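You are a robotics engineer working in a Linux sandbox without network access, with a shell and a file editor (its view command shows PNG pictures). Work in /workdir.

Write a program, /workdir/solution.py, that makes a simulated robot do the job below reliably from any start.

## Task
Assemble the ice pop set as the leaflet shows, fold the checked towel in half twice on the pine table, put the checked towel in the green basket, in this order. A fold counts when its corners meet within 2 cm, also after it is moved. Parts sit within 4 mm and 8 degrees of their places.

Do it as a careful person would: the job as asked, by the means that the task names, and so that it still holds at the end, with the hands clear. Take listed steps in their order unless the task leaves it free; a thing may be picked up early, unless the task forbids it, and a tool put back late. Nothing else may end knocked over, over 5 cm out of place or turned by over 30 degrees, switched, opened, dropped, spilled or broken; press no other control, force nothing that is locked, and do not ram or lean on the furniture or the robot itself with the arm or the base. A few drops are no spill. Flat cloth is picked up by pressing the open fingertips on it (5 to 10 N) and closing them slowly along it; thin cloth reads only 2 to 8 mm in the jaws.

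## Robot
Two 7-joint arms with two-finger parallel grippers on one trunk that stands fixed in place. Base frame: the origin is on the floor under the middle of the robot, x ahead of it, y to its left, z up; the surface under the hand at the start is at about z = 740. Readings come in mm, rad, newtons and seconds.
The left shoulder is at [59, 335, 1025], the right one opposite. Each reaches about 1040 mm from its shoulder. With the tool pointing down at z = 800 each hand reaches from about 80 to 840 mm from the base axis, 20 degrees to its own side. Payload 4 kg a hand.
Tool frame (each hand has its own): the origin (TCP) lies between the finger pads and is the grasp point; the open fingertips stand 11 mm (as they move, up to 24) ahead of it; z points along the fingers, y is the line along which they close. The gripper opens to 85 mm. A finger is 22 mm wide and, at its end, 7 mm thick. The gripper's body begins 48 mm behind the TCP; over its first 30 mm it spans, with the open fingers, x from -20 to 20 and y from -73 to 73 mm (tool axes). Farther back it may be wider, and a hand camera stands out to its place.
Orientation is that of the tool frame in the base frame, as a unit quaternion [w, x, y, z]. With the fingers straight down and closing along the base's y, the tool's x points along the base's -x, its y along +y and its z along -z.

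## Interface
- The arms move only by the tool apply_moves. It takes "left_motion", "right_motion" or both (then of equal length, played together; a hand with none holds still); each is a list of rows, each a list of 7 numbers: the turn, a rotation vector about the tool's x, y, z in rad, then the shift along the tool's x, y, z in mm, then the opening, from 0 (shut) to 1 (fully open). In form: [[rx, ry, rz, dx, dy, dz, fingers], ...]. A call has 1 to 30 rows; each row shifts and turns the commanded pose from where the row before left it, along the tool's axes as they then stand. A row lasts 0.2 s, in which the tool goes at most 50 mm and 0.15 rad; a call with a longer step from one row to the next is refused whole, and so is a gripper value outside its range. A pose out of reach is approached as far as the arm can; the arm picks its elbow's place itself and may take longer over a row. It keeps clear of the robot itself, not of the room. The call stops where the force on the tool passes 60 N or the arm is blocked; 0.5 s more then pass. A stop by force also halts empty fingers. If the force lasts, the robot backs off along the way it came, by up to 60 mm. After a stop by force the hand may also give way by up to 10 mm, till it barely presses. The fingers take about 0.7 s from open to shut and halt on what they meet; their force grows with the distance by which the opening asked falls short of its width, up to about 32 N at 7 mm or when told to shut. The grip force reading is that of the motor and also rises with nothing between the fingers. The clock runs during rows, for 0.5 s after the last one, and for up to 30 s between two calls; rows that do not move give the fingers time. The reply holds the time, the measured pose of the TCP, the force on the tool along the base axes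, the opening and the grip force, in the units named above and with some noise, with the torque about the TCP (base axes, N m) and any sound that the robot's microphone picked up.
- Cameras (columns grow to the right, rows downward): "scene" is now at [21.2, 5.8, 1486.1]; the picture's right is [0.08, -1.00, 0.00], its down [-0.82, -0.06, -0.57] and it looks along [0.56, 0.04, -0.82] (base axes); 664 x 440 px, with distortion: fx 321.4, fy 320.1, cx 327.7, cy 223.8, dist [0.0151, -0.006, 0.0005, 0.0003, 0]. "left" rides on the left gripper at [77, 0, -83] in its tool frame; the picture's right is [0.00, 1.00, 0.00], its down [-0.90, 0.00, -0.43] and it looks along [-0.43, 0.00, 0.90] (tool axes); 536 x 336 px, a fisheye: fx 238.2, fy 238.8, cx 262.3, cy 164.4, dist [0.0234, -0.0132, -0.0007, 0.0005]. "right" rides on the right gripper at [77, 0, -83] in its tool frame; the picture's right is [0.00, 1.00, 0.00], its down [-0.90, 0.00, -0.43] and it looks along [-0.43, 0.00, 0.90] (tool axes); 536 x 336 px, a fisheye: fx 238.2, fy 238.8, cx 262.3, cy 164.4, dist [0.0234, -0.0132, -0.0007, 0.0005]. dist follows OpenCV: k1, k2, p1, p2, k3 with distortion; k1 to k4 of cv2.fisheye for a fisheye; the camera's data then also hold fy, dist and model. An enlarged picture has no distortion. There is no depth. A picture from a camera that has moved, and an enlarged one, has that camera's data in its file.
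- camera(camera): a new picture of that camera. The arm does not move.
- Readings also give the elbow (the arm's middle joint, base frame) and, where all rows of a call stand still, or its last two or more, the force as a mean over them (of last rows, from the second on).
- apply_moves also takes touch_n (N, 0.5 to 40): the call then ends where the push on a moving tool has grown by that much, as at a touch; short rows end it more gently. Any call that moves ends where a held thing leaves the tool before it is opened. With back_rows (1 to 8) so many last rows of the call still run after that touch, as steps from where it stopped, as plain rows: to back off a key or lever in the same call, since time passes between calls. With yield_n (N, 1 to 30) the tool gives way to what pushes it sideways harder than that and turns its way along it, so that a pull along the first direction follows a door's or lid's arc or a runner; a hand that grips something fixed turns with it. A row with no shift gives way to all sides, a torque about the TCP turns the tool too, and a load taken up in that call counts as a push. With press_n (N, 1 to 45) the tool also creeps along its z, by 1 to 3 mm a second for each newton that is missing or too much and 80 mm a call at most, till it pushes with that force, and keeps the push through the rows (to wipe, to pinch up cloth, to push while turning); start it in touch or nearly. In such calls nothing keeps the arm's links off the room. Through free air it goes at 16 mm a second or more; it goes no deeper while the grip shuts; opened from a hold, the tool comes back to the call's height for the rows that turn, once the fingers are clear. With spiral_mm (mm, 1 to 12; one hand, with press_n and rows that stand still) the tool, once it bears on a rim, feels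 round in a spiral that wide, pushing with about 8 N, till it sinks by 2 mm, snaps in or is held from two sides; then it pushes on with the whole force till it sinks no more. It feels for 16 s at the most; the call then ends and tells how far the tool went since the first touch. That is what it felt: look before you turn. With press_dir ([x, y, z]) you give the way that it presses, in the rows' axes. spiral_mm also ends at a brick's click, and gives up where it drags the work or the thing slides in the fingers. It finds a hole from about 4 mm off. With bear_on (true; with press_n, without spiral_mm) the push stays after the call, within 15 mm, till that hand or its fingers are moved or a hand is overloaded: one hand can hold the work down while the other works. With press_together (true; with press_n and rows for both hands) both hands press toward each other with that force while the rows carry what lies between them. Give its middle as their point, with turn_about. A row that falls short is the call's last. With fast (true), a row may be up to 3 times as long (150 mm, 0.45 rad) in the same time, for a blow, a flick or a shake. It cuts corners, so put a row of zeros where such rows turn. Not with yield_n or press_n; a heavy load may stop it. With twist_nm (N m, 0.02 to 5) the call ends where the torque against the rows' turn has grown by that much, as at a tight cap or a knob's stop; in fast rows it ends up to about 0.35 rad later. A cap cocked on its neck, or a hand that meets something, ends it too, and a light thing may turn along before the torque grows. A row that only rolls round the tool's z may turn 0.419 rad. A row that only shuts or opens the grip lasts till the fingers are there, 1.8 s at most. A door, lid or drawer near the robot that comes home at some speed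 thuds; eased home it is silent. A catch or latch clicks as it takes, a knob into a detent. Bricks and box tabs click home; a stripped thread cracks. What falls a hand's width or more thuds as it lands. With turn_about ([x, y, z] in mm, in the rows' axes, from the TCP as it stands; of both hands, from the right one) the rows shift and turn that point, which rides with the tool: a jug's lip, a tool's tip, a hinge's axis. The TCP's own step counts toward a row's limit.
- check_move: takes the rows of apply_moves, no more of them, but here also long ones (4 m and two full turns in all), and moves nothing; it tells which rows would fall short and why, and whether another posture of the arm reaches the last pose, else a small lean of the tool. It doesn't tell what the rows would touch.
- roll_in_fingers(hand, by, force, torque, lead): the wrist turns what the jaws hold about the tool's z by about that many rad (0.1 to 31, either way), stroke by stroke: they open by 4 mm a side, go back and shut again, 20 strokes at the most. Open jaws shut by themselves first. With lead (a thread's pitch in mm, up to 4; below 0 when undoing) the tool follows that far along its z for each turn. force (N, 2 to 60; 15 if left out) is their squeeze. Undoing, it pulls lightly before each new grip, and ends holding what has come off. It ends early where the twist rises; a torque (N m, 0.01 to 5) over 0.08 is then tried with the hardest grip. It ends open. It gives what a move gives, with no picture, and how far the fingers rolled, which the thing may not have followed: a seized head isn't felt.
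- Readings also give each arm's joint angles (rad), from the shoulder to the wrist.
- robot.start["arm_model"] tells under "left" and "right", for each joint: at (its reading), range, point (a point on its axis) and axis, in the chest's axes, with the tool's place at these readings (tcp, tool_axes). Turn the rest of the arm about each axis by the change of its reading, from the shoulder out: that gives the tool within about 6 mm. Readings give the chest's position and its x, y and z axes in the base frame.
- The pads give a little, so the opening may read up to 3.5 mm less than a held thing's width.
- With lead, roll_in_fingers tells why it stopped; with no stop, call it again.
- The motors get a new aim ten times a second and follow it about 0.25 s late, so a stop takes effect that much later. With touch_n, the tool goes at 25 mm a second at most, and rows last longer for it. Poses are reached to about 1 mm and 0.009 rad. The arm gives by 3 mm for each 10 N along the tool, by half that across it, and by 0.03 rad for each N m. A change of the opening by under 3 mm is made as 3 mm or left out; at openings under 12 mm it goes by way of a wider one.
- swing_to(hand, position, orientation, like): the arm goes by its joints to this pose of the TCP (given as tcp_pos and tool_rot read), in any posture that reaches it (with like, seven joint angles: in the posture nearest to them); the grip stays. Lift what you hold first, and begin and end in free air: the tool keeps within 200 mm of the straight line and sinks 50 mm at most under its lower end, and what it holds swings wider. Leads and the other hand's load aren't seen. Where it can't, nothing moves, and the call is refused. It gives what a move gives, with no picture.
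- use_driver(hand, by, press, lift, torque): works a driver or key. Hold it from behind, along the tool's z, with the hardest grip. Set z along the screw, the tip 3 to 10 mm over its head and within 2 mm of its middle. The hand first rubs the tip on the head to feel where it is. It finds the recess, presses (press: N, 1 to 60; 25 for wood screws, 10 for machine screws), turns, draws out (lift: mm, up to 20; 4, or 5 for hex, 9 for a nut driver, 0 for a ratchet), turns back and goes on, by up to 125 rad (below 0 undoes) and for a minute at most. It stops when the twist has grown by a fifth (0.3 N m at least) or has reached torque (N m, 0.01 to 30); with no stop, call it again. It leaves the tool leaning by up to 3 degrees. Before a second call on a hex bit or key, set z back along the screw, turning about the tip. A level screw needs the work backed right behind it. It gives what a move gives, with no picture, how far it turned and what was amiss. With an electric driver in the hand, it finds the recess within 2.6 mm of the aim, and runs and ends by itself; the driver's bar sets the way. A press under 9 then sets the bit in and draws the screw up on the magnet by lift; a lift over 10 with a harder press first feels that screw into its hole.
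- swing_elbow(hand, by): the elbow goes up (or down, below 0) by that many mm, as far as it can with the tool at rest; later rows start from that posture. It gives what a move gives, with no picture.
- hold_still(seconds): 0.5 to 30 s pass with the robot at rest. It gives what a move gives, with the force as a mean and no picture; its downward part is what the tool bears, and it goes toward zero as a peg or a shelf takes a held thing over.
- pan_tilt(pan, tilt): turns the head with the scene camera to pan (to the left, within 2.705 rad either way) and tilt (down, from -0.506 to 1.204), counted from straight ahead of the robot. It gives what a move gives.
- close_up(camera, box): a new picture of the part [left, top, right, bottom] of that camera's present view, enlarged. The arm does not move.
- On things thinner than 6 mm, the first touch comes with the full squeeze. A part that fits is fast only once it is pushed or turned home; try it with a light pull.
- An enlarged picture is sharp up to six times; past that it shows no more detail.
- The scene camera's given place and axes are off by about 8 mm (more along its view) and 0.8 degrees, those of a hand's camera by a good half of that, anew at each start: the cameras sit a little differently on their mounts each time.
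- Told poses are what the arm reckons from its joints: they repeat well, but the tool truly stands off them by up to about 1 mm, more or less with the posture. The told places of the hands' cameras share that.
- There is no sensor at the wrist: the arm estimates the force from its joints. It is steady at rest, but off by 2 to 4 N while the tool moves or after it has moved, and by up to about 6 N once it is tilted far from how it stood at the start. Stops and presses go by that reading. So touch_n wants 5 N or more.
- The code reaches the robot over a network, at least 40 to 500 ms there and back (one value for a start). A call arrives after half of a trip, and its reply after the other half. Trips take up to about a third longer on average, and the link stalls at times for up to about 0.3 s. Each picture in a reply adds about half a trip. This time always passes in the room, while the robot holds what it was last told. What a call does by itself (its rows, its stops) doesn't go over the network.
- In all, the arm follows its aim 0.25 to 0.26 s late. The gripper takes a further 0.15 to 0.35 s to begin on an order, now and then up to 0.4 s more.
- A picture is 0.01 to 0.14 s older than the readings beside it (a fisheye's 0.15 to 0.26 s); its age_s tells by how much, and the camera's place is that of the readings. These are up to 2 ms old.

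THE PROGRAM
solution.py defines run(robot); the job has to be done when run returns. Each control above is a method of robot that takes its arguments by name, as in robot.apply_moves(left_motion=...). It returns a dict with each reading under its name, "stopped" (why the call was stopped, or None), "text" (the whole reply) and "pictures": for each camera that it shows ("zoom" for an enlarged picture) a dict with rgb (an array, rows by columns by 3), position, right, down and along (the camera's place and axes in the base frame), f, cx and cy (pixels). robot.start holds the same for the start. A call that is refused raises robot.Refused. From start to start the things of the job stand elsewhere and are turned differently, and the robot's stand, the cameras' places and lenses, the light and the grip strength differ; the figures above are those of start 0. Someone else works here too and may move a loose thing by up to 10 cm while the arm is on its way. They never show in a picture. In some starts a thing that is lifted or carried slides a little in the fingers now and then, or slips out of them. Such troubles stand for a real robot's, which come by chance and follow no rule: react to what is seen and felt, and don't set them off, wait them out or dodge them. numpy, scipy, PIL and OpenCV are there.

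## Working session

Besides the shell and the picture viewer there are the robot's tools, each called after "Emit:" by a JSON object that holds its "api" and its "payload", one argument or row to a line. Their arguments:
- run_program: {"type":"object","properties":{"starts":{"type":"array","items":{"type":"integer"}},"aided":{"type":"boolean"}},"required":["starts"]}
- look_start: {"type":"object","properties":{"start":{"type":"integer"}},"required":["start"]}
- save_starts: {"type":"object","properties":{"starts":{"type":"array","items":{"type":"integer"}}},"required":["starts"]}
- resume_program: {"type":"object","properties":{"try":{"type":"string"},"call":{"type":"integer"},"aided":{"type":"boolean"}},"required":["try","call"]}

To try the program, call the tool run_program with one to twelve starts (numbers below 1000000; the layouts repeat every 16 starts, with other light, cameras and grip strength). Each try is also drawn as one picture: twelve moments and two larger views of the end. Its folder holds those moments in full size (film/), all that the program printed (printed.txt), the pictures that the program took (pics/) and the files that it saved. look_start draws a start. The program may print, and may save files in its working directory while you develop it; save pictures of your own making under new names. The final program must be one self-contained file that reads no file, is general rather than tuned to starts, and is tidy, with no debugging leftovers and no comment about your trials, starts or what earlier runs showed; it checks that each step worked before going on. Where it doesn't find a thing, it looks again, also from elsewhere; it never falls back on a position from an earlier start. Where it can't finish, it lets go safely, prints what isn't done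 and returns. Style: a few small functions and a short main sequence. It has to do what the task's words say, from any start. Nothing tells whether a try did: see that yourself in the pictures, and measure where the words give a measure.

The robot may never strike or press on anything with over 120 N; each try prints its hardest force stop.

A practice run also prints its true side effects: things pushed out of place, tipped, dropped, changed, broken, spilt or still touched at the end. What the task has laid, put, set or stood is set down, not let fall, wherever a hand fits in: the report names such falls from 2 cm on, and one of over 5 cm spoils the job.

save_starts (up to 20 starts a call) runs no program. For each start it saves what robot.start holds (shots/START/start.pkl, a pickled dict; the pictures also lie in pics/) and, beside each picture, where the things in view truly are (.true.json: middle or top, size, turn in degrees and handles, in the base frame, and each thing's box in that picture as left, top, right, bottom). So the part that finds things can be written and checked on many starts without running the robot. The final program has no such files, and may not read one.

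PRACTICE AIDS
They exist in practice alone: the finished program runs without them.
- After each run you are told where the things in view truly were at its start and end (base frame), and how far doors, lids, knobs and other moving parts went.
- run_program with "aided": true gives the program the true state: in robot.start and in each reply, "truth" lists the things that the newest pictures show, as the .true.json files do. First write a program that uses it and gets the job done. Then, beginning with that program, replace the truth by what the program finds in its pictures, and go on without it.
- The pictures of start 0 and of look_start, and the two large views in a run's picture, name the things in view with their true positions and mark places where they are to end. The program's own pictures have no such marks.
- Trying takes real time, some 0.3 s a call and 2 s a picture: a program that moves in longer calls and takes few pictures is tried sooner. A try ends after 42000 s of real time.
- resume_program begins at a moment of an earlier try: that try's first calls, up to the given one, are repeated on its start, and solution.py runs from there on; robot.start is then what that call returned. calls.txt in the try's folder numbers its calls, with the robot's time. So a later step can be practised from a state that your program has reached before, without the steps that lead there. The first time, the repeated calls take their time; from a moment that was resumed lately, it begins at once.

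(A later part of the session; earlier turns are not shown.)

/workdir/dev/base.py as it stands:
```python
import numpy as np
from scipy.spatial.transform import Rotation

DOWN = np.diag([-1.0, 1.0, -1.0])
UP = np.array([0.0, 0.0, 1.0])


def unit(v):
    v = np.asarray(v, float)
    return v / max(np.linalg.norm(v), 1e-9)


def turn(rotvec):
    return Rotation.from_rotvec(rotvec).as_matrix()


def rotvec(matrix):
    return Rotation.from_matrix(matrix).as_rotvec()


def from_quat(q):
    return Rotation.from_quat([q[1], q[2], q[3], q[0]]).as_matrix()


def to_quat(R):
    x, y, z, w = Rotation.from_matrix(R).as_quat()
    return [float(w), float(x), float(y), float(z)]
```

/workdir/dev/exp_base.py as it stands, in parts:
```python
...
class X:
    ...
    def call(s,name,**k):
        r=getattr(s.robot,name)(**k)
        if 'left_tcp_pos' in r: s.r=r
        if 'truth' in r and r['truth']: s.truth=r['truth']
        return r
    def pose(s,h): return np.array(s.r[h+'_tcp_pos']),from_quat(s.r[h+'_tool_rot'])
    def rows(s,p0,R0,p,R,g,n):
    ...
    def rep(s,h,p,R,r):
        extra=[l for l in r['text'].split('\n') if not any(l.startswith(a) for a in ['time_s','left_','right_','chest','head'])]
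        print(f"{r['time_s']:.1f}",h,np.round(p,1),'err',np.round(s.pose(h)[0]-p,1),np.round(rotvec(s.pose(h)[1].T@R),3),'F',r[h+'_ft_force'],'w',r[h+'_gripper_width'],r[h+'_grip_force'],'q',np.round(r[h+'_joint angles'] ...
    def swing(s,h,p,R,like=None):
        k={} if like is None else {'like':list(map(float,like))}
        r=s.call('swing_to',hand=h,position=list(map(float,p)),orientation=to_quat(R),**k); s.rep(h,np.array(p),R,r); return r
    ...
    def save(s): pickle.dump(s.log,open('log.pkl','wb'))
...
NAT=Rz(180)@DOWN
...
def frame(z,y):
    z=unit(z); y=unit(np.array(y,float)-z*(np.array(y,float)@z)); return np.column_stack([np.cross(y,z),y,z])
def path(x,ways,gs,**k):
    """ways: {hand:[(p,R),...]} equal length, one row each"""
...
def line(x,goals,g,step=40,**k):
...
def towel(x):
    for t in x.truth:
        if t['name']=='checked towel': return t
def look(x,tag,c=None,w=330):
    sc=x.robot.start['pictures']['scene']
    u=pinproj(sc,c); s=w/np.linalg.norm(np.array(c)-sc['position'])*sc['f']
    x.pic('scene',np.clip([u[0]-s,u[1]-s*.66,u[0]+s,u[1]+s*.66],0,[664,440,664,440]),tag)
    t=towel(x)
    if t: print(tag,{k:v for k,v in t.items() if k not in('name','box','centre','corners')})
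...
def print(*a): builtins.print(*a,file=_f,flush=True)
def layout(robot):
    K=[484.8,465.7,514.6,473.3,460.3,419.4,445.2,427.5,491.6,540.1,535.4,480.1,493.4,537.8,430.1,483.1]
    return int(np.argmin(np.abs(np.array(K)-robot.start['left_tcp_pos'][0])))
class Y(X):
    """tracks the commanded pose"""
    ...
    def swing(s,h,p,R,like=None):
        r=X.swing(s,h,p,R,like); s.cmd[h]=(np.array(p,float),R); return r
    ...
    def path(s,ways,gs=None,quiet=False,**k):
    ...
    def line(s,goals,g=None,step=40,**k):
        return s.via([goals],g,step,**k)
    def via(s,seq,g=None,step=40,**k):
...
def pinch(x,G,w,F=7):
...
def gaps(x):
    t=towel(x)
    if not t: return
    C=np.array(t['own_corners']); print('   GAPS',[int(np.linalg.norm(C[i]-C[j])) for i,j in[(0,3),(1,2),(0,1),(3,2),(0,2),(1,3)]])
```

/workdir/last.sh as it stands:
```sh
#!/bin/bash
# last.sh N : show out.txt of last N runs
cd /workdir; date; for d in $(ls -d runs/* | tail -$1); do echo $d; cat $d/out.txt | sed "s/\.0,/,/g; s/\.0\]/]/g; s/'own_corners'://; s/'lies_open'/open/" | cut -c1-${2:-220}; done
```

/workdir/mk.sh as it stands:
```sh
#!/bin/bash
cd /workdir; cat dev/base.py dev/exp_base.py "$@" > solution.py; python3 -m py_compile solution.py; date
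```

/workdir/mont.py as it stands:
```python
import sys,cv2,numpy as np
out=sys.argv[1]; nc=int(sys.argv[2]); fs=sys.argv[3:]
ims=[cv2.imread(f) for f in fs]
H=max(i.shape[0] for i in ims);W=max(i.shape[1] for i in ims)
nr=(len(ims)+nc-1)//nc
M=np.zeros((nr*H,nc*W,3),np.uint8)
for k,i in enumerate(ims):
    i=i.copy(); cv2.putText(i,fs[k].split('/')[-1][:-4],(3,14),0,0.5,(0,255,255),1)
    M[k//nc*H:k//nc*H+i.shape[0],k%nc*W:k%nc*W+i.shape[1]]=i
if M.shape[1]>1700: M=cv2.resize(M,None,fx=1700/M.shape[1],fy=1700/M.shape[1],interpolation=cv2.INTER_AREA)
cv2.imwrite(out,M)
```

View /workdir/pics/a.png

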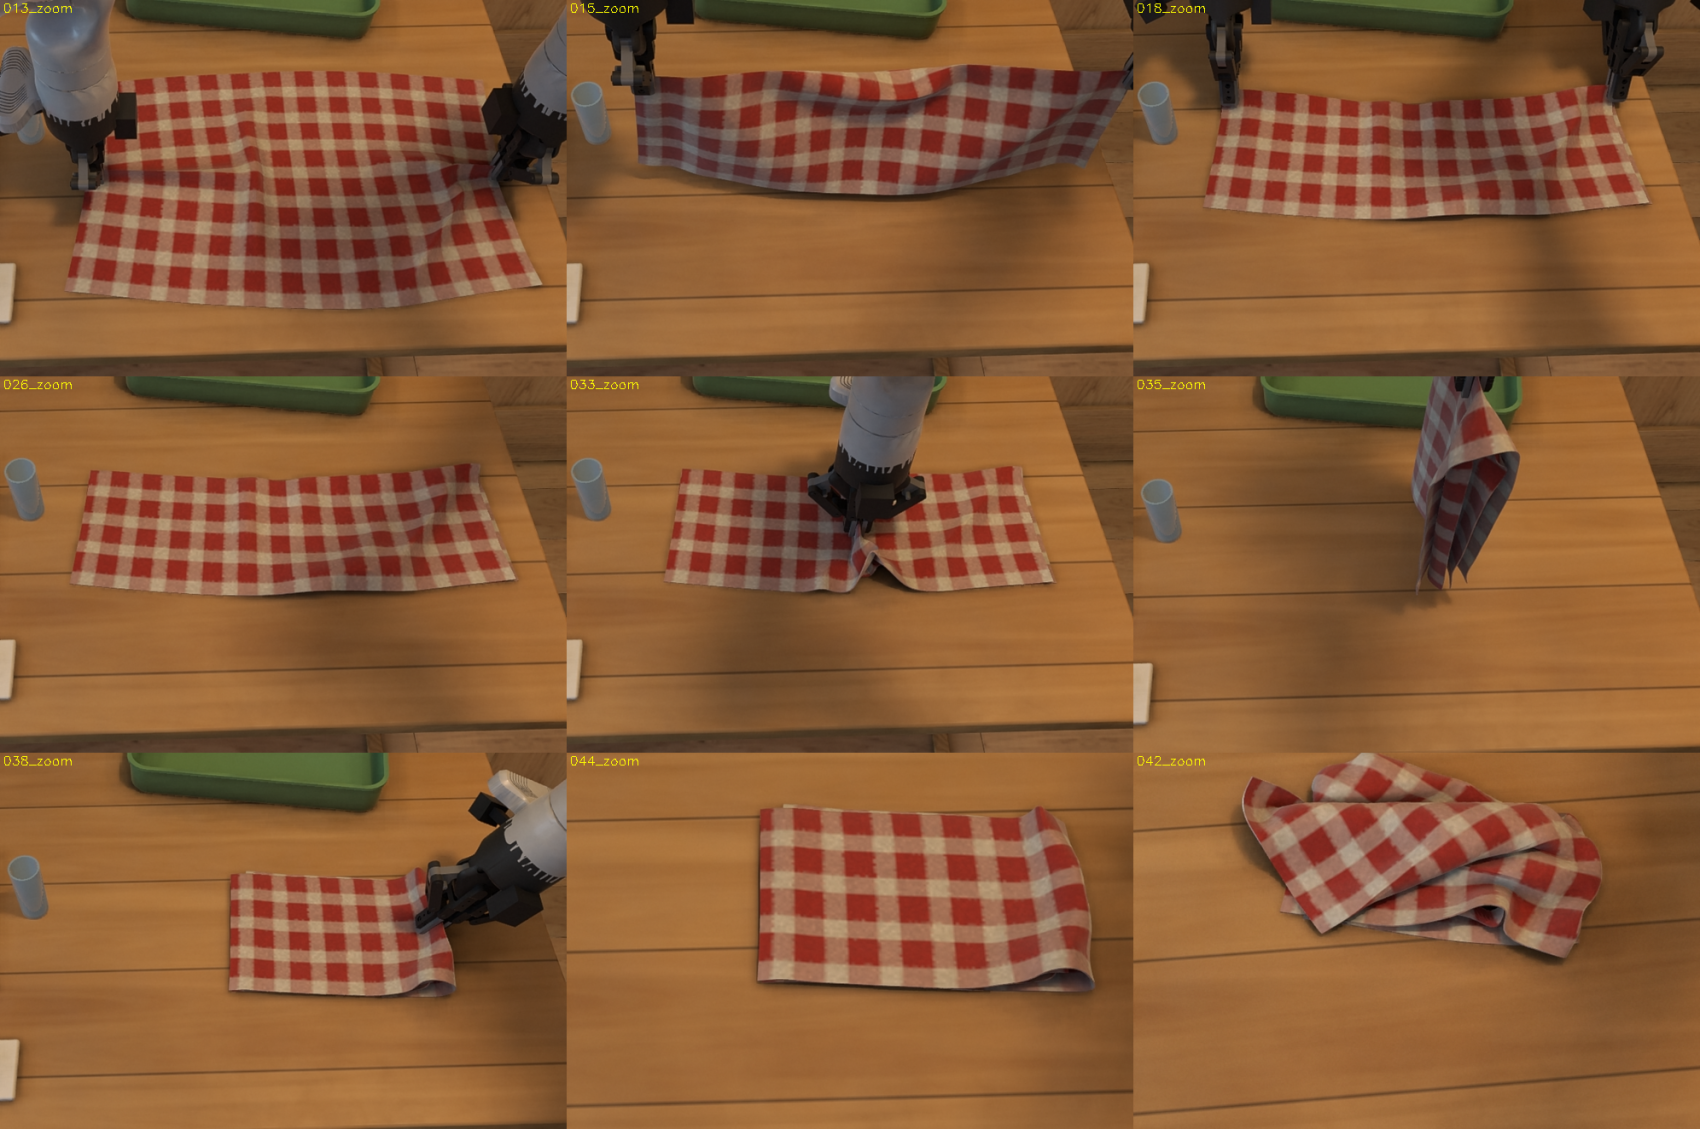

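```bash
cd /workdir
cat > dev/kin.py <<'E'


# ---------------------------------------------------------------- arm geometry

UPPER_ARM, FOREARM, WRIST_TO_TCP = 420.8, 314.4, 309.5
JOINT_LOW = np.array([-3.05, -2.2, -3.05, 0.035, -3.05, -2.04, -3.05])
JOINT_HIGH = np.array([3.05, 2.2, 3.05, 2.53, 3.05, 2.04, 3.05])
SIDE = {"left": 1.0, "right": -1.0}


def shoulder(hand):
    return np.array([60.0, 335.0 * SIDE[hand], 1025.0])


def posture(hand, p, R, swivel=0.0):
    """Joint angles (N x 7), elbows and the room left to the joint limits (rad) for N tool poses.

    The elbow stands straight up at swivel 0 and leans outward at a positive swivel.
    """
    p, R, s = np.atleast_2d(p), np.reshape(R, (-1, 3, 3)), SIDE[hand]
    reach = p - WRIST_TO_TCP * R[:, :, 2] - shoulder(hand)
    length = np.linalg.norm(reach, axis=1, keepdims=True)
    e = reach / length
    up = unit(UP - e * e[:, 2:])
    swivel = np.reshape(swivel, (-1, 1))
    out = up * np.cos(swivel) + s * np.cross(up, e) * np.sin(swivel)
    along = np.clip((UPPER_ARM**2 - FOREARM**2 + length**2) / (2 * length * UPPER_ARM), -1, 1)
    upper = e * along + out * np.sqrt(1 - along**2)
    fore = unit(reach - UPPER_ARM * upper)
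    q1, q2 = np.arctan2(upper[:, 1], upper[:, 0]), np.arccos(upper[:, 2])
    A = Rotation.from_euler("ZY", np.column_stack([q1, q2])).as_matrix()
    f = np.einsum("nji,nj->ni", A, fore)
    q3, q4 = np.arctan2(f[:, 1], f[:, 0]), np.arccos(np.clip(f[:, 2], -1, 1))
    A = A @ Rotation.from_euler("ZY", np.column_stack([q3, q4])).as_matrix()
    W = A.transpose(0, 2, 1) @ R * [-1, -1, 1]
    q5, q6 = np.arctan2(W[:, 1, 2], W[:, 0, 2]), np.arccos(np.clip(W[:, 2, 2], -1, 1))
    q7 = np.arctan2(W[:, 2, 1], -W[:, 2, 0])
    q = np.column_stack([-s * q1, q2, s * q3, q4, s * q5, q6, s * q7])
    room = np.minimum(q - JOINT_LOW, JOINT_HIGH - q).min(axis=1)
    room = np.minimum(room, (UPPER_ARM + FOREARM - 6 - length[:, 0]) / 60)
    return q, shoulder(hand) + UPPER_ARM * upper, room
E
python3 - <<'E'
import re
s=open('/workdir/dev/base.py').read()
s=s.replace("return v / max(np.linalg.norm(v), 1e-9)","return v / np.maximum(np.linalg.norm(v, axis=-1, keepdims=True), 1e-9)")
open('/workdir/dev/base.py','w').write(s)
exec(s);exec(open('/workdir/dev/kin.py').read())
import pickle
np.set_printoptions(precision=2,suppress=True,linewidth=200)
for run in ['005_start6','004_start9']:
  L=pickle.load(open(f'/workdir/runs/{run}/log.pkl','rb'))
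  for e in L[::3]:
    st=e['state']
    for h in ['left','right']:
        p=np.array(st[h+'_tcp_pos']);R=from_quat(st[h+'_tool_rot'])
        sw=np.linspace(-1.5,1.5,301)
        q,el,room=posture(h,np.tile(p,(301,1)),np.tile(R,(301,1,1)),sw)
        k=np.argmin(np.linalg.norm(el-st[h+'_elbow'],axis=1))
        print(h,round(sw[k],2),q[k],q[k]-st[h+'_joint angles'],room[k].round(2))
E
sed -i 's#cat dev/base.py dev/exp_base.py#cat dev/base.py dev/kin.py dev/exp_base.py#' mk.sh
```

```text
left -0.39 [ 0.94  0.81  0.55  1.82 -0.64  0.69 -1.57] [-0.01  0.01 -0.04 -0.02  0.03 -0.01 -0.04] 0.71
right -0.34 [ 0.27  0.7   0.54  2.09 -0.71  0.53 -0.8 ] [-0.    0.01 -0.03 -0.01  0.01 -0.01 -0.03] 0.44
left 0.02 [-0.31  0.11 -0.14  1.74  0.01  1.3   0.17] [-0.01 -0.   -0.04  0.01  0.    0.   -0.02] 0.74
right -0.46 [ 0.2   0.66  0.72  1.39 -0.44  1.26 -1.03] [-0.01  0.01 -0.04 -0.02  0.01 -0.01 -0.02] 0.78
left 0.02 [-0.31  0.11 -0.14  1.74  0.01  1.3   0.17] [-0.01 -0.   -0.04  0.    0.   -0.   -0.02] 0.74
right 0.0 [-0.22  0.71  0.    2.02 -0.79  0.63  0.85] [ 0.    0.   -0.02  0.    0.   -0.01 -0.02] 0.51
left 0.0 [ 0.98  0.64  0.    2.09 -0.    0.41 -1.07] [-0.01  0.01 -0.03 -0.01  0.04  0.01 -0.05] 0.44
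right 0.07 [-0.43  0.54 -0.13  2.46  0.41  0.16  0.  ] [-0.   -0.   -0.03  0.01  0.11  0.   -0.13] 0.07
left 0.03 [ 0.59  0.63 -0.05  1.53 -0.1   1.12 -0.67] [-0.    0.   -0.03 -0.01  0.01  0.   -0.02] 0.92
right 0.14 [-0.33  0.55 -0.26  1.72  0.18  1.08  0.08] [-0.   -0.   -0.03  0.01  0.01  0.   -0.03] 0.81
left 0.04 [ 0.41  1.18 -0.04  0.78 -0.13  1.49 -0.49] [ 0.    0.   -0.02 -0.01  0.02  0.   -0.02] 0.55
right 0.17 [-0.16  1.11 -0.19  0.96  0.21  1.44  0.07] [-0.   -0.   -0.03  0.01  0.02  0.   -0.02] 0.6
left 0.03 [ 0.26  0.95 -0.03  0.67 -0.08  1.85 -0.39] [-0.    0.   -0.03 -0.01  0.02  0.   -0.02] 0.19
right -0.03 [-0.22  1.14  0.03  0.28  0.1   2.04  0.35] [-0.   -0.01 -0.1   0.02  0.09 -0.01 -0.03] -0.0
```

```bash
cd /workdir; cat >> dev/exp_base.py <<'E'
def rollto(x,goals):
    """move to goals, rolling the way joint 7 allows"""
    seq=[{}, {}, {}]
    for h,(p,R) in goals.items():
        p0,R0=x.cmd[h]; q=x.r[h+'_joint angles']; q1=posture(h,p,R)[0][0]
        ax=np.cross(R0[:,2],R[:,2]); S=unit(ax)*np.arctan2(np.linalg.norm(ax),R0[:,2]@R[:,2])
        tw=rotvec((turn(S)@R0).T@R)[2]; want=SIDE[h]*(q1[6]-q[6])
        tw=min([tw,tw-2*np.pi,tw+2*np.pi],key=lambda a:abs(a-want))
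        for i in range(3):
            t=(i+1)/3; seq[i][h]=(p0+(p-p0)*t,turn(S*t)@R0@turn([0,0,tw*t]))
    return x.via(seq,quiet=True)
E
cat > dev/e4.py <<'E'
def poses(G,u,end,s,z,a=0):
    out={}
    for h,(P,R) in G.items():
        Rt=turn(np.cross(UP,u)*np.radians(a))@R
        out[h]=(P+end+u*s+UP*z-Rt[:,2]*24,Rt)
    return out
def release(x,G,w=.35):
    x.path({h:[x.cmd[h]]*2 for h in G},[w,w],quiet=True)
    x.via([{h:(x.cmd[h][0]-x.cmd[h][1][:,2]*50,x.cmd[h][1]) for h in G},{h:(x.cmd[h][0]-x.cmd[h][1][:,2]*50+UP*130,G[h][1]) for h in G}],step=30,quiet=True)
def fold1(x,V):
    C=np.array(towel(x)['own_corners']);C[:,2]=741; mid=C.mean(0)
    u=unit(C[2]+C[3]-C[0]-C[1]); v=unit(C[1]+C[2]-C[0]-C[3])
    G={'left':((C[0]+C[3])/2+v*16,frame(-UP,u)),'right':((C[1]+C[2])/2-v*16,frame(-UP,-u))}
    if x.r['left_joint angles'][1]<0: x.swing('left',G['left'][0]+UP*200,G['left'][1],[0,0.4,0,1.4,0,1.3,0])
    rollto(x,{h:(P+UP*200,R) for h,(P,R) in G.items()})
    pinch(x,G,V['w'])
    G={h:(P-v*SIDE[h]*V['spread'],R) for h,(P,R) in G.items()}
    e=u*135
    x.via([poses(G,u,e,-135,175),poses(G,u,e,-295,172)],step=30)
    look(x,'hang',mid); gaps(x)
    x.via([poses(G,u,e,-280,160),poses(G,u,e,-190,125),poses(G,u,e,-35,25,25),poses(G,u,e,0,12,25)],step=25)
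    release(x,G)
    rollto(x,{'left':(np.array([400,300,1000.]),NAT),'right':(x.cmd['right'][0]+v*60,x.cmd['right'][1])})
    look(x,'fold1',mid); gaps(x)
def fold2(x,V):
    C=np.array(towel(x)['own_corners']);C[:,2]=742
    v=unit(C[1]+C[2]-C[0]-C[3]); u=np.cross(UP,v)
    P=C.mean(0)+u*160*V['pos']
    G={'right':(P,frame(-UP,v))}
    rollto(x,{'right':(P+UP*150,G['right'][1])})
    pinch(x,G,V['w2'])
    e=v*150
    x.via([poses(G,v,e,-150,290),poses(G,v,e,-380,280)],step=30)
    look(x,'hang2',P+UP*100); gaps(x)
    x.via([poses(G,v,e,-360,255),poses(G,v,e,-270,215),poses(G,v,e,-35,28,25),poses(G,v,e,0,16,25)],step=25)
    release(x,G)
    x.line({'right':(x.cmd['right'][0]+v*100,x.cmd['right'][1])},quiet=True)
    look(x,'fold2',P,220); gaps(x)
    return P+e,v
def stow(x,V,P,v):
    B=[t for t in x.robot.start['truth'] if t['name']=='towel basket'][0]
    b=np.array(B['top']); a=np.radians(B['yaw']); d=np.array([np.cos(a),np.sin(a),0]); d*=np.sign(d[1])
    C=np.array(towel(x)['own_corners']);C[:,2]=742
    c=C.mean(0); P=P+v*((c-P)@v+250-V['d'])
    off=np.cross(UP,d)*(5+160*(.5-V['pos']))
    def ways(tilt):
        R=turn(d*np.radians(-tilt))@frame(-UP,-d); G={'right':(b+off,R)}
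        return G,[poses(G,d,d*0,s,z) for s,z in V['way']]
    for tilt in range(0,70,5):
        G,W=ways(tilt)
        if min(posture('right',*w['right'])[2][0] for w in W)>0.15: break
    print('tilt',tilt,G['right'][1][:,2])
    Rg=turn(v*np.radians(tilt*V['gt']))@frame(-UP,v)
    rollto(x,{'right':(P+UP*120,Rg)})
    pinch(x,{'right':(P,Rg)},80)
    x.line({'right':(P+UP*330-Rg[:,2]*24,Rg)},step=30)
    look(x,'hang3',P+UP*100); gaps(x)
    x.line(W[0],step=30)
    x.via(W[1:],step=20)
    look(x,'in',b,220); gaps(x)
    release(x,G)
    x.line({'right':(np.array([550,-450,1000.]),x.cmd['right'][1])},quiet=True)
    look(x,'end',b,200); gaps(x)
def run(robot):
    x=Y(robot)
    L=layout(robot)
    V=dict(w=56,w2=80,pos=.42,spread=4,d=15,gt=0,way=[(-200,320),(-150,275),(-60,215),(95,45),(122,18)])
    V.update({2:{},15:dict(gt=1),6:dict(d=25),11:dict(w2=70)}[L])
    print(V)
    fold1(x,V)
    P,v=fold2(x,V)
    stow(x,V,P,v)
    x.save()
E
./mk.sh dev/e4.py
```

```text
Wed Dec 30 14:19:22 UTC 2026
```

Emit:
{"api": "run_program", "payload": {
  "starts": [2,15,6,11],
  "aided": true
}}

```text
start 2: the program ran to its end; ended at 103 s after 38 calls; force stops 0; side effects: none; picture: runs/006_start2/film.png
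truly, at the start (base frame, mm): ice pop rack middle [406.0, 126.0, 765.0], turned -92.0 degrees; ice pop mold middle [750.0, 244.0, 780.0], turned 81.0 degrees; red pop stick middle [552.0, 25.0, 784.0], turned -161.0 degrees; ice pop mold middle [781.0, 120.0, 780.0], turned -37.0 degrees; orange pop stick middle [730.0, 179.0, 784.0], turned 86.0 degrees; ice pop mold middle [572.0, 168.0, 790.0], turned -124.0 degrees; green pop stick middle [605.0, 90.0, 769.0], turned -130.0 degrees; ice pop mold middle [719.0, -17.0, 780.0], turned -30.0 degrees; purple pop stick middle [592.0, 237.0, 769.0], turned 83.0 degrees; small yellow funnel middle [501.0, 329.0, 766.0], turned -177.0 degrees; checked towel middle [524.0, -266.0, 741.0], its own corners [[373.0, -18.0, 741.0], [367.0, -508.0, 744.0], [674.0, -517.0, 741.0], [688.0, -24.0, 741.0]], 99% lying open; pine table top [760.0, 355.0, 740.0], turned 90.0 degrees; towel basket top [948.0, -230.0, 744.0], turned -115.0 degrees; drying board middle [600.0, 170.0, 771.0], turned -90.0 degrees; white clothespin middle [530.0, 395.0, 748.0], turned -87.0 degrees; green clothespin middle [470.0, 395.0, 748.0], turned -95.0 degrees
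truly, at the end (base frame, mm): ice pop rack middle [406.0, 126.0, 765.0], turned -92.0 degrees; ice pop mold middle [750.0, 244.0, 780.0], turned 81.0 degrees; red pop stick middle [547.0, 52.0, 763.0], turned -166.0 degrees; ice pop mold middle [781.0, 120.0, 780.0], turned -37.0 degrees; orange pop stick middle [730.0, 179.0, 784.0], turned 86.0 degrees; ice pop mold middle [572.0, 168.0, 790.0], turned -124.0 degrees; green pop stick middle [605.0, 90.0, 769.0], turned -130.0 degrees; ice pop mold middle [719.0, -17.0, 780.0], turned -30.0 degrees; purple pop stick middle [592.0, 237.0, 769.0], turned 83.0 degrees; small yellow funnel middle [501.0, 329.0, 766.0], turned -177.0 degrees; checked towel middle [973.0, -162.0, 765.0], its own corners [[910.0, -236.0, 745.0], [990.0, -285.0, 746.0], [979.0, -259.0, 746.0], [898.0, -188.0, 753.0]], 18% lying open; pine table top [760.0, 355.0, 740.0], turned 90.0 degrees; towel basket top [949.0, -222.0, 744.0], turned -115.0 degrees; red clothespin middle [410.0, 395.0, 748.0], turned -84.0 degrees; green clothespin middle [470.0, 395.0, 748.0], turned -95.0 degrees; white clothespin middle [530.0, 395.0, 748.0], turned -87.0 degrees

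start 15: the program ran to its end; ended at 112 s after 39 calls; force stops 0; side effects: none; picture: runs/006_start15/film.png
truly, at the start (base frame, mm): ice pop rack middle [414.0, 252.0, 765.0], turned -112.0 degrees; ice pop mold middle [690.0, 59.0, 780.0], turned 100.0 degrees; red pop stick middle [538.0, 172.0, 769.0], turned 100.0 degrees; ice pop mold middle [745.0, 178.0, 780.0], turned -146.0 degrees; orange pop stick middle [656.0, 140.0, 769.0], turned 176.0 degrees; ice pop mold middle [599.0, 159.0, 790.0], turned -134.0 degrees; green pop stick middle [586.0, 84.0, 784.0], turned -149.0 degrees; ice pop mold middle [467.0, 67.0, 780.0], turned -4.0 degrees; purple pop stick middle [736.0, 350.0, 784.0], turned 109.0 degrees; small yellow funnel middle [540.0, 291.0, 776.0], turned -47.0 degrees; checked towel middle [511.0, -223.0, 741.0], its own corners [[355.0, 22.0, 741.0], [359.0, -468.0, 744.0], [666.0, -470.0, 741.0], [669.0, 23.0, 741.0]], 96% lying open; pine table top [760.0, 405.0, 740.0], turned 90.0 degrees; towel basket top [930.0, -151.0, 744.0], turned -67.0 degrees; drying board middle [600.0, 220.0, 771.0], turned -90.0 degrees; green clothespin middle [470.0, 445.0, 748.0], turned -95.0 degrees; white clothespin middle [530.0, 445.0, 748.0], turned -87.0 degrees
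truly, at the end (base frame, mm): ice pop rack middle [414.0, 252.0, 765.0], turned -112.0 degrees; ice pop mold middle [690.0, 59.0, 780.0], turned 100.0 degrees; red pop stick middle [538.0, 172.0, 769.0], turned 100.0 degrees; ice pop mold middle [745.0, 178.0, 780.0], turned -146.0 degrees; orange pop stick middle [656.0, 140.0, 769.0], turned 176.0 degrees; ice pop mold middle [599.0, 159.0, 790.0], turned -134.0 degrees; green pop stick middle [586.0, 84.0, 785.0], turned -149.0 degrees; ice pop mold middle [467.0, 67.0, 780.0], turned -4.0 degrees; purple pop stick middle [736.0, 350.0, 784.0], turned 109.0 degrees; small yellow funnel middle [540.0, 291.0, 776.0], turned -47.0 degrees; checked towel middle [537.0, -261.0, 744.0], its own corners [[456.0, -130.0, 742.0], [466.0, -170.0, 741.0], [475.0, -150.0, 741.0], [466.0, -114.0, 741.0]], 29% lying open; pine table top [760.0, 405.0, 740.0], turned 90.0 degrees; towel basket top [909.0, -138.0, 744.0], turned -66.0 degrees; red clothespin middle [410.0, 445.0, 748.0], turned -84.0 degrees; green clothespin middle [470.0, 445.0, 748.0], turned -95.0 degrees; white clothespin middle [530.0, 445.0, 748.0], turned -87.0 degrees

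start 6: the program ran to its end; ended at 88 s after 38 calls; force stops 0; side effects: none; picture: runs/006_start6/film.png
truly, at the start (base frame, mm): ice pop rack middle [307.0, 282.0, 765.0], turned -89.0 degrees; ice pop mold middle [660.0, 431.0, 780.0], turned 47.0 degrees; red pop stick middle [400.0, 205.0, 784.0], turned 105.0 degrees; ice pop mold middle [637.0, 369.0, 780.0], turned 91.0 degrees; orange pop stick middle [541.0, 379.0, 769.0], turned -38.0 degrees; ice pop mold middle [423.0, 451.0, 790.0], turned 40.0 degrees; green pop stick middle [640.0, 244.0, 784.0], turned 37.0 degrees; ice pop mold middle [505.0, 160.0, 780.0], turned -37.0 degrees; purple pop stick middle [534.0, 296.0, 769.0], turned 155.0 degrees; small yellow funnel middle [441.0, 347.0, 776.0], turned 0.0 degrees; checked towel middle [437.0, -145.0, 741.0], its own corners [[284.0, 102.0, 741.0], [281.0, -388.0, 744.0], [588.0, -395.0, 741.0], [599.0, 98.0, 741.0]], 98% lying open; pine table top [660.0, 505.0, 740.0], turned 90.0 degrees; towel basket top [767.0, -122.0, 744.0], turned -98.0 degrees; drying board middle [498.0, 332.0, 771.0], turned -90.0 degrees; green basket middle [767.0, -122.0, 765.0], turned -98.0 degrees; white clothespin middle [430.0, 545.0, 748.0], turned -87.0 degrees
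truly, at the end (base frame, mm): ice pop rack middle [307.0, 282.0, 765.0], turned -89.0 degrees; ice pop mold middle [660.0, 431.0, 780.0], turned 47.0 degrees; red pop stick middle [400.0, 205.0, 784.0], turned 105.0 degrees; ice pop mold middle [637.0, 369.0, 780.0], turned 91.0 degrees; orange pop stick middle [541.0, 379.0, 769.0], turned -38.0 degrees; ice pop mold middle [423.0, 451.0, 790.0], turned 40.0 degrees; green pop stick middle [640.0, 244.0, 784.0], turned 37.0 degrees; ice pop mold middle [505.0, 160.0, 780.0], turned -37.0 degrees; purple pop stick middle [534.0, 296.0, 769.0], turned 155.0 degrees; small yellow funnel middle [441.0, 347.0, 776.0], turned 0.0 degrees; checked towel middle [773.0, -57.0, 756.0], its own corners [[705.0, -143.0, 745.0], [723.0, -175.0, 754.0], [704.0, -170.0, 745.0], [731.0, -187.0, 745.0]], 22% lying open; towel basket top [767.0, -122.0, 744.0], turned -98.0 degrees; drying board middle [498.0, 332.0, 771.0], turned -90.0 degrees; green clothespin middle [370.0, 545.0, 748.0], turned -95.0 degrees; white clothespin middle [430.0, 545.0, 748.0], turned -87.0 degrees; red clothespin middle [310.0, 545.0, 748.0], turned -84.0 degrees

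start 11: the program ran to its end; ended at 99 s after 38 calls; force stops 0; side effects: none; picture: runs/006_start11/film.png
truly, at the start (base frame, mm): ice pop rack middle [276.0, 319.0, 765.0], turned -93.0 degrees; ice pop mold middle [463.0, 409.0, 790.0], turned -123.0 degrees; red pop stick middle [587.0, 152.0, 784.0], turned 134.0 degrees; ice pop mold middle [386.0, 354.0, 790.0], turned 23.0 degrees; orange pop stick middle [389.0, 417.0, 769.0], turned 170.0 degrees; ice pop mold middle [602.0, 317.0, 780.0], turned -52.0 degrees; green pop stick middle [547.0, 243.0, 759.0], turned 85.0 degrees; ice pop mold middle [466.0, 174.0, 780.0], turned -126.0 degrees; purple pop stick middle [565.0, 393.0, 784.0], turned -128.0 degrees; small yellow funnel middle [382.0, 258.0, 776.0], turned -90.0 degrees; checked towel middle [381.0, -118.0, 741.0], its own corners [[220.0, 124.0, 741.0], [234.0, -366.0, 745.0], [541.0, -363.0, 741.0], [534.0, 131.0, 741.0]], 98% lying open; pine table top [610.0, 505.0, 740.0], turned 90.0 degrees; towel basket top [709.0, -132.0, 744.0], turned -81.0 degrees; blue tub middle [505.0, 545.0, 762.0], turned -90.0 degrees; white clothespin middle [380.0, 545.0, 748.0], turned -87.0 degrees; green clothespin middle [320.0, 545.0, 748.0], turned -95.0 degrees
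truly, at the end (base frame, mm): ice pop rack middle [276.0, 319.0, 765.0], turned -93.0 degrees; ice pop mold middle [463.0, 409.0, 790.0], turned -123.0 degrees; red pop stick middle [599.0, 185.0, 763.0], turned 171.0 degrees; ice pop mold middle [386.0, 354.0, 790.0], turned 23.0 degrees; orange pop stick middle [389.0, 417.0, 769.0], turned 170.0 degrees; ice pop mold middle [602.0, 317.0, 780.0], turned -52.0 degrees; green pop stick middle [547.0, 243.0, 759.0], turned 85.0 degrees; ice pop mold middle [466.0, 174.0, 780.0], turned -126.0 degrees; purple pop stick middle [565.0, 393.0, 784.0], turned -128.0 degrees; small yellow funnel middle [382.0, 258.0, 776.0], turned -90.0 degrees; checked towel middle [690.0, -90.0, 754.0], its own corners [[615.0, -185.0, 746.0], [659.0, -202.0, 763.0], [652.0, -217.0, 745.0], [689.0, -243.0, 745.0]], 25% lying open; pine table top [610.0, 505.0, 740.0], turned 90.0 degrees; towel basket top [709.0, -132.0, 744.0], turned -81.0 degrees; drying board middle [450.0, 320.0, 771.0], turned -90.0 degrees; white clothespin middle [380.0, 545.0, 748.0], turned -87.0 degrees; green clothespin middle [320.0, 545.0, 748.0], turned -95.0 degrees
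```

```bash
cd /workdir; ./last.sh 4 | grep -v "^hang\|^in \|^{" | sed 's/ F \[[^]]*\]//'
```

```text
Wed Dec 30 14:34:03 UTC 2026
runs/006_start11
18.6 l [377 112 741] e [ 0.5 -0.  24.5] w 2.4 36.5 
22.6 r [ 387 -349  741] e [ 0.2  0.4 25.1] w 2.4 35.9 
25.9 l [217 113 937] e [-0.4 -0.3 -0.8] w 2.4 35.6 
25.9 r [ 227 -355  937] e [ 0.1 -0.7 -0.1] w 2.4 35.9 
   GAPS [7, 9, 492, 495, 498, 489]
30.4 l [522 118 775] e [-0.2  1.3 -2. ] w 2.4 36.0 
30.4 r [ 532 -350  775] e [-0.2  0.8 -0.6] w 2.4 35.6 
fold1 {'top_z': 756,  [[374, 136, 743], [383, -359, 747], [386, -364, 741], [376, 134, 741]], open: 0.51}
   GAPS [3, 8, 495, 498, 500, 493]
49.3 r [ 447 -112  742] e [-0.  -0.  29.3] w 6.8 17.9 
53.8 r [ 443  118 1046] e [-1.5  1.  -1.4] w 4.8 9.7 
   GAPS [62, 23, 19, 44, 24, 58]
59.4 r [ 450 -272  780] e [-0.9 -0.1 -2.2] w 4.8 9.7 
fold2 {'top_z': 770,  [[332, -51, 741], [384, -87, 741], [376, -52, 741], [391, -4, 741]], open: 0.3}
   GAPS [75, 35, 63, 50, 44, 83]
tilt 10 [ 0.17151028  0.02716456 -0.98480775]
76.3 r [ 450 -282  742] e [ 0.6 -0.9 26.1] w 3.1 36.0 
79.3 r [ 450 -282 1096] e [-1.4 -0.5 -1.2] w 3.1 36.1 
   GAPS [54, 31, 44, 46, 15, 60]
83.6 r [ 719 -333 1088] e [-1.7  1.3 -0.6] w 3.1 36.0 
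89.4 r [668 -15 786] e [-1.9  1.1  0.6] w 3.1 35.2 
   GAPS [93, 24, 50, 43, 49, 52]
end {'top_z': 806,  [[615, -185, 746], [659, -202, 763], [652, -217, 745], [689, -243, 745]], open: 0.25}
   GAPS [94, 24, 50, 45, 48, 53]
runs/006_start15
21.8 l [512   7 741] e [ 0.8 -1.1 25.1] w 3.6 2.6 
30.3 r [ 512 -453  741] e [-0.1 -0.8 24.8] w 3.1 2.9 
33.5 l [352  11 937] e [-0.2  0.8 -2.6] w 2.5 22.6 
33.5 r [ 352 -457  937] e [-1.5 -0.2  0.2] w 2.8 3.3 
   GAPS [4, 19, 492, 496, 499, 489]
40.2 l [657  10 775] e [-54.6   0.6  22.6] w 2.5 23.7 ['left hand out of reach, approached as far as the arm can: row 13 (row 13: the arm is stretched; short by 23.0 mm and 0.052 rad)']
40.2 r [ 658 -457  775] e [-36.9  -2.   12.9] w 2.8 2.5 ['left hand out of reach, approached as far as the arm can: row 13 (row 13: the arm is stretched; short by 23.0 mm and 0.052 rad)']
43.1 l [621  11 974] e [ -17.6    0.4 -171.6] w 29.7 0.0 ['left hand out of reach, approached as far as the arm can: row 1 (row 1: joint 4 at its end (1 is at the shoulder); short by 20.0 mm and 0.0 ra
43.1 r [ 642 -459  963] e [ -10.2    1.2 -152.5] w 30.0 0.1 ['left hand out of reach, approached as far as the arm can: row 1 (row 1: joint 4 at its end (1 is at the shoulder); short by 20.0 mm and 0.0 
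fold1 {'top_z': 756,  [[458, 28, 743], [479, -467, 748], [479, -471, 741], [463, 27, 741]], open: 0.51}
   GAPS [5, 8, 495, 498, 499, 494]
58.5 r [ 537 -218  742] e [ 2.2 -0.6 28.6] w 8.1 19.4 
62.8 r [ 528   12 1046] e [-0.  -0.2 -4. ] w 3.1 8.5 
   GAPS [19, 21, 44, 34, 23, 53]
68.1 r [ 543 -378  780] e [-0.3 -0.3 -3.9] w 3.6 8.8 
fold2 {'top_z': 770,  [[456, -130, 742], [466, -170, 741], [475, -150, 741], [466, -114, 741]], open: 0.29}
   GAPS [18, 21, 41, 37, 27, 56]
tilt 65 [ 0.83426072  0.35412266 -0.42261826]
85.8 r [ 543 -373  862] e [  3.7 -11.9   2.6] w 29.7 0.1 ['right hand out of reach, approached as far as the arm can: row 15 (row 15: joint 4, 5 at its end (1 is at the shoulder); short by 3.0 mm and
87.3 r [ 531 -374  763] e [ 15.5 -11.5  92.2] w 80.1 0.0 ['right hand out of reach, approached as far as the arm can: row 1 (row 1: joint 4, 5 at its end (1 is at the shoulder); short by 17.0 mm and 
91.9 r [ 543 -373  742] e [  4.2 -23.8  82.9] w 0.0 18.2 
93.1 r [ 521 -374 1082] e [  23.9  -21.8 -218.7] w 0.0 18.3 ['right hand out of reach, approached as far as the arm can: row 2 (row 2: joint 4, 5 at its end (1 is at the shoulder); short by 20.0 mm and 0
   GAPS [18, 21, 41, 37, 27, 56]
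97.4 r [ 972 -351 1074] e [ 0.4 -1.6 -0.2] w 0.0 17.8 
103.0 r [846 -54 772] e [ 4.7 -1.9  9.9] w 0.0 18.4 
   GAPS [18, 21, 41, 37, 27, 56]
end {'top_z': 770,  [[456, -130, 742], [466, -170, 741], [475, -150, 741], [466, -114, 741]], open: 0.29}
   GAPS [18, 21, 41, 37, 27, 56]
runs/006_start2
17.8 l [530 -37 741] e [ 0.5 -1.7 24.8] w 2.3 45.1 
22.4 r [ 521 -497  741] e [ 0.4  0.  24.4] w 2.0 44.9 
25.5 l [370 -29 937] e [-1.1  0.4 -3.1] w 2.3 44.5 
25.5 r [ 361 -497  937] e [-1.  0. -2.] w 2.0 45.1 
   GAPS [13, 9, 490, 494, 496, 489]
28.9 l [675 -36 775] e [-80.6   2.5  38. ] w 2.3 45.0 ['left hand out of reach, approached as far as the arm can: row 11 (row 11: the arm is stretched; short by 5.0 mm and 0.017 rad)']
28.9 r [ 666 -504  775] e [-77.4   2.   36.6] w 2.0 44.8 ['left hand out of reach, approached as far as the arm can: row 11 (row 11: the arm is stretched; short by 5.0 mm and 0.017 rad)']
31.9 l [610 -34 990] e [ -13.8    0.4 -170.4] w 29.3 0.0 ['left hand out of reach, approached as far as the arm can: row 1 (row 1: joint 4 at its end (1 is at the shoulder); short by 17.0 mm and 0.0 r
31.9 r [ 604 -503  989] e [  -7.1    0.2 -153.7] w 29.9 0.0 ['left hand out of reach, approached as far as the arm can: row 1 (row 1: joint 4 at its end (1 is at the shoulder); short by 17.0 mm and 0.0 r
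fold1 {'top_z': 760,  [[458, -10, 743], [456, -506, 746], [460, -511, 741], [464, -13, 741]], open: 0.51}
   GAPS [7, 8, 496, 498, 501, 493]
52.0 r [ 527 -260  742] e [ 0.6  0.2 24. ] w 3.2 13.5 
56.4 r [ 528  -30 1046] e [-2.1 -1.5 -0.1] w 3.2 13.4 
   GAPS [45, 27, 22, 32, 21, 47]
61.7 r [ 526 -421  780] e [-0.2  0.2 -1.8] w 3.2 13.5 
fold2 {'top_z': 771,  [[457, -195, 742], [457, -210, 741], [468, -188, 741], [498, -184, 742]], open: 0.27}
   GAPS [42, 24, 15, 30, 13, 48]
tilt 65 [ 0.8213938  -0.38302222 -0.42261826]
79.8 r [ 526 -430  742] e [ 1.   0.7 25. ] w 4.3 14.5 
82.9 r [ 526 -430 1096] e [-2.9 -0.8 -0.3] w 4.1 14.5 
   GAPS [61, 31, 41, 78, 33, 62]
87.1 r [ 828 -395 1074] e [-2.7 -2.1  1.3] w 4.1 14.4 
93.0 r [ 964 -103  772] e [-4.4 -7.3 11.7] w 4.3 14.4 ['right hand out of reach, approached as far as the arm can: row 24 (row 24: joint 4 at its end (1 is at the shoulder); short by 9.0 mm and 0.0 ra
   GAPS [47, 28, 97, 108, 75, 134]
end {'top_z': 842,  [[910, -236, 745], [990, -285, 746], [979, -259, 746], [898, -188, 753]], open: 0.18}
   GAPS [50, 28, 93, 107, 72, 133]
runs/006_start6
17.3 l [441  84 741] e [ 0.3 -1.2 24.9] w 2.3 37.9 
21.1 r [ 435 -376  741] e [ 1.  -0.2 24.7] w 1.9 37.9 
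24.2 l [281  91 937] e [-0.7  0.7 -2. ] w 2.3 37.6 
24.2 r [ 275 -377  937] e [-0.4 -0.  -0.2] w 1.9 37.8 
   GAPS [5, 8, 491, 494, 497, 488]
27.9 l [586  85 775] e [-0.3  0.4 -2.4] w 2.3 37.6 
27.9 r [ 580 -382  775] e [-0.3  0.8 -0.3] w 1.9 37.7 
fold1 {'top_z': 757,  [[438, 109, 743], [431, -386, 746], [433, -391, 741], [440, 107, 741]], open: 0.51}
   GAPS [3, 7, 495, 498, 500, 493]
45.7 r [ 503 -141  742] e [ 0.9  0.6 24.4] w 12.2 35.6 
50.0 r [ 506   89 1046] e [-1.4  0.4 -1.1] w 4.2 6.4 
   GAPS [15, 13, 39, 37, 27, 49]
54.9 r [ 500 -301  780] e [-1.4  0.5 -1.9] w 4.6 7.4 
fold2 {'top_z': 759,  [[452, -48, 742], [444, -88, 741], [453, -75, 742], [458, -38, 741]], open: 0.28}
   GAPS [11, 15, 40, 37, 27, 51]
tilt 15 [ 0.25630024 -0.03602065 -0.96592583]
69.2 r [ 501 -288  742] e [ 0.6  0.4 25.3] w 10.3 37.9 
72.2 r [ 501 -288 1096] e [-1.8  0.5 -0.9] w 7.6 26.9 
   GAPS [33, 35, 80, 41, 47, 63]
74.6 r [ 715 -317 1087] e [-1.1 -0.1 -1. ] w 7.6 27.5 
80.0 r [760   2 785] e [-1.9  0.7 -1.4] w 7.6 27.7 
   GAPS [51, 22, 37, 32, 26, 18]
end {'top_z': 793,  [[705, -143, 745], [723, -175, 754], [704, -170, 745], [731, -187, 745]], open: 0.22}
   GAPS [51, 21, 37, 31, 27, 17]
```

```bash
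cd /workdir
f=""; for s in 6 11 2; do f="$f $(ls runs/006_start$s/pics/*zoom.png | sed -n '3,5p;7p')"; done; python3 mont.py pics/a.png 4 $f
```

```text
(no output)
```

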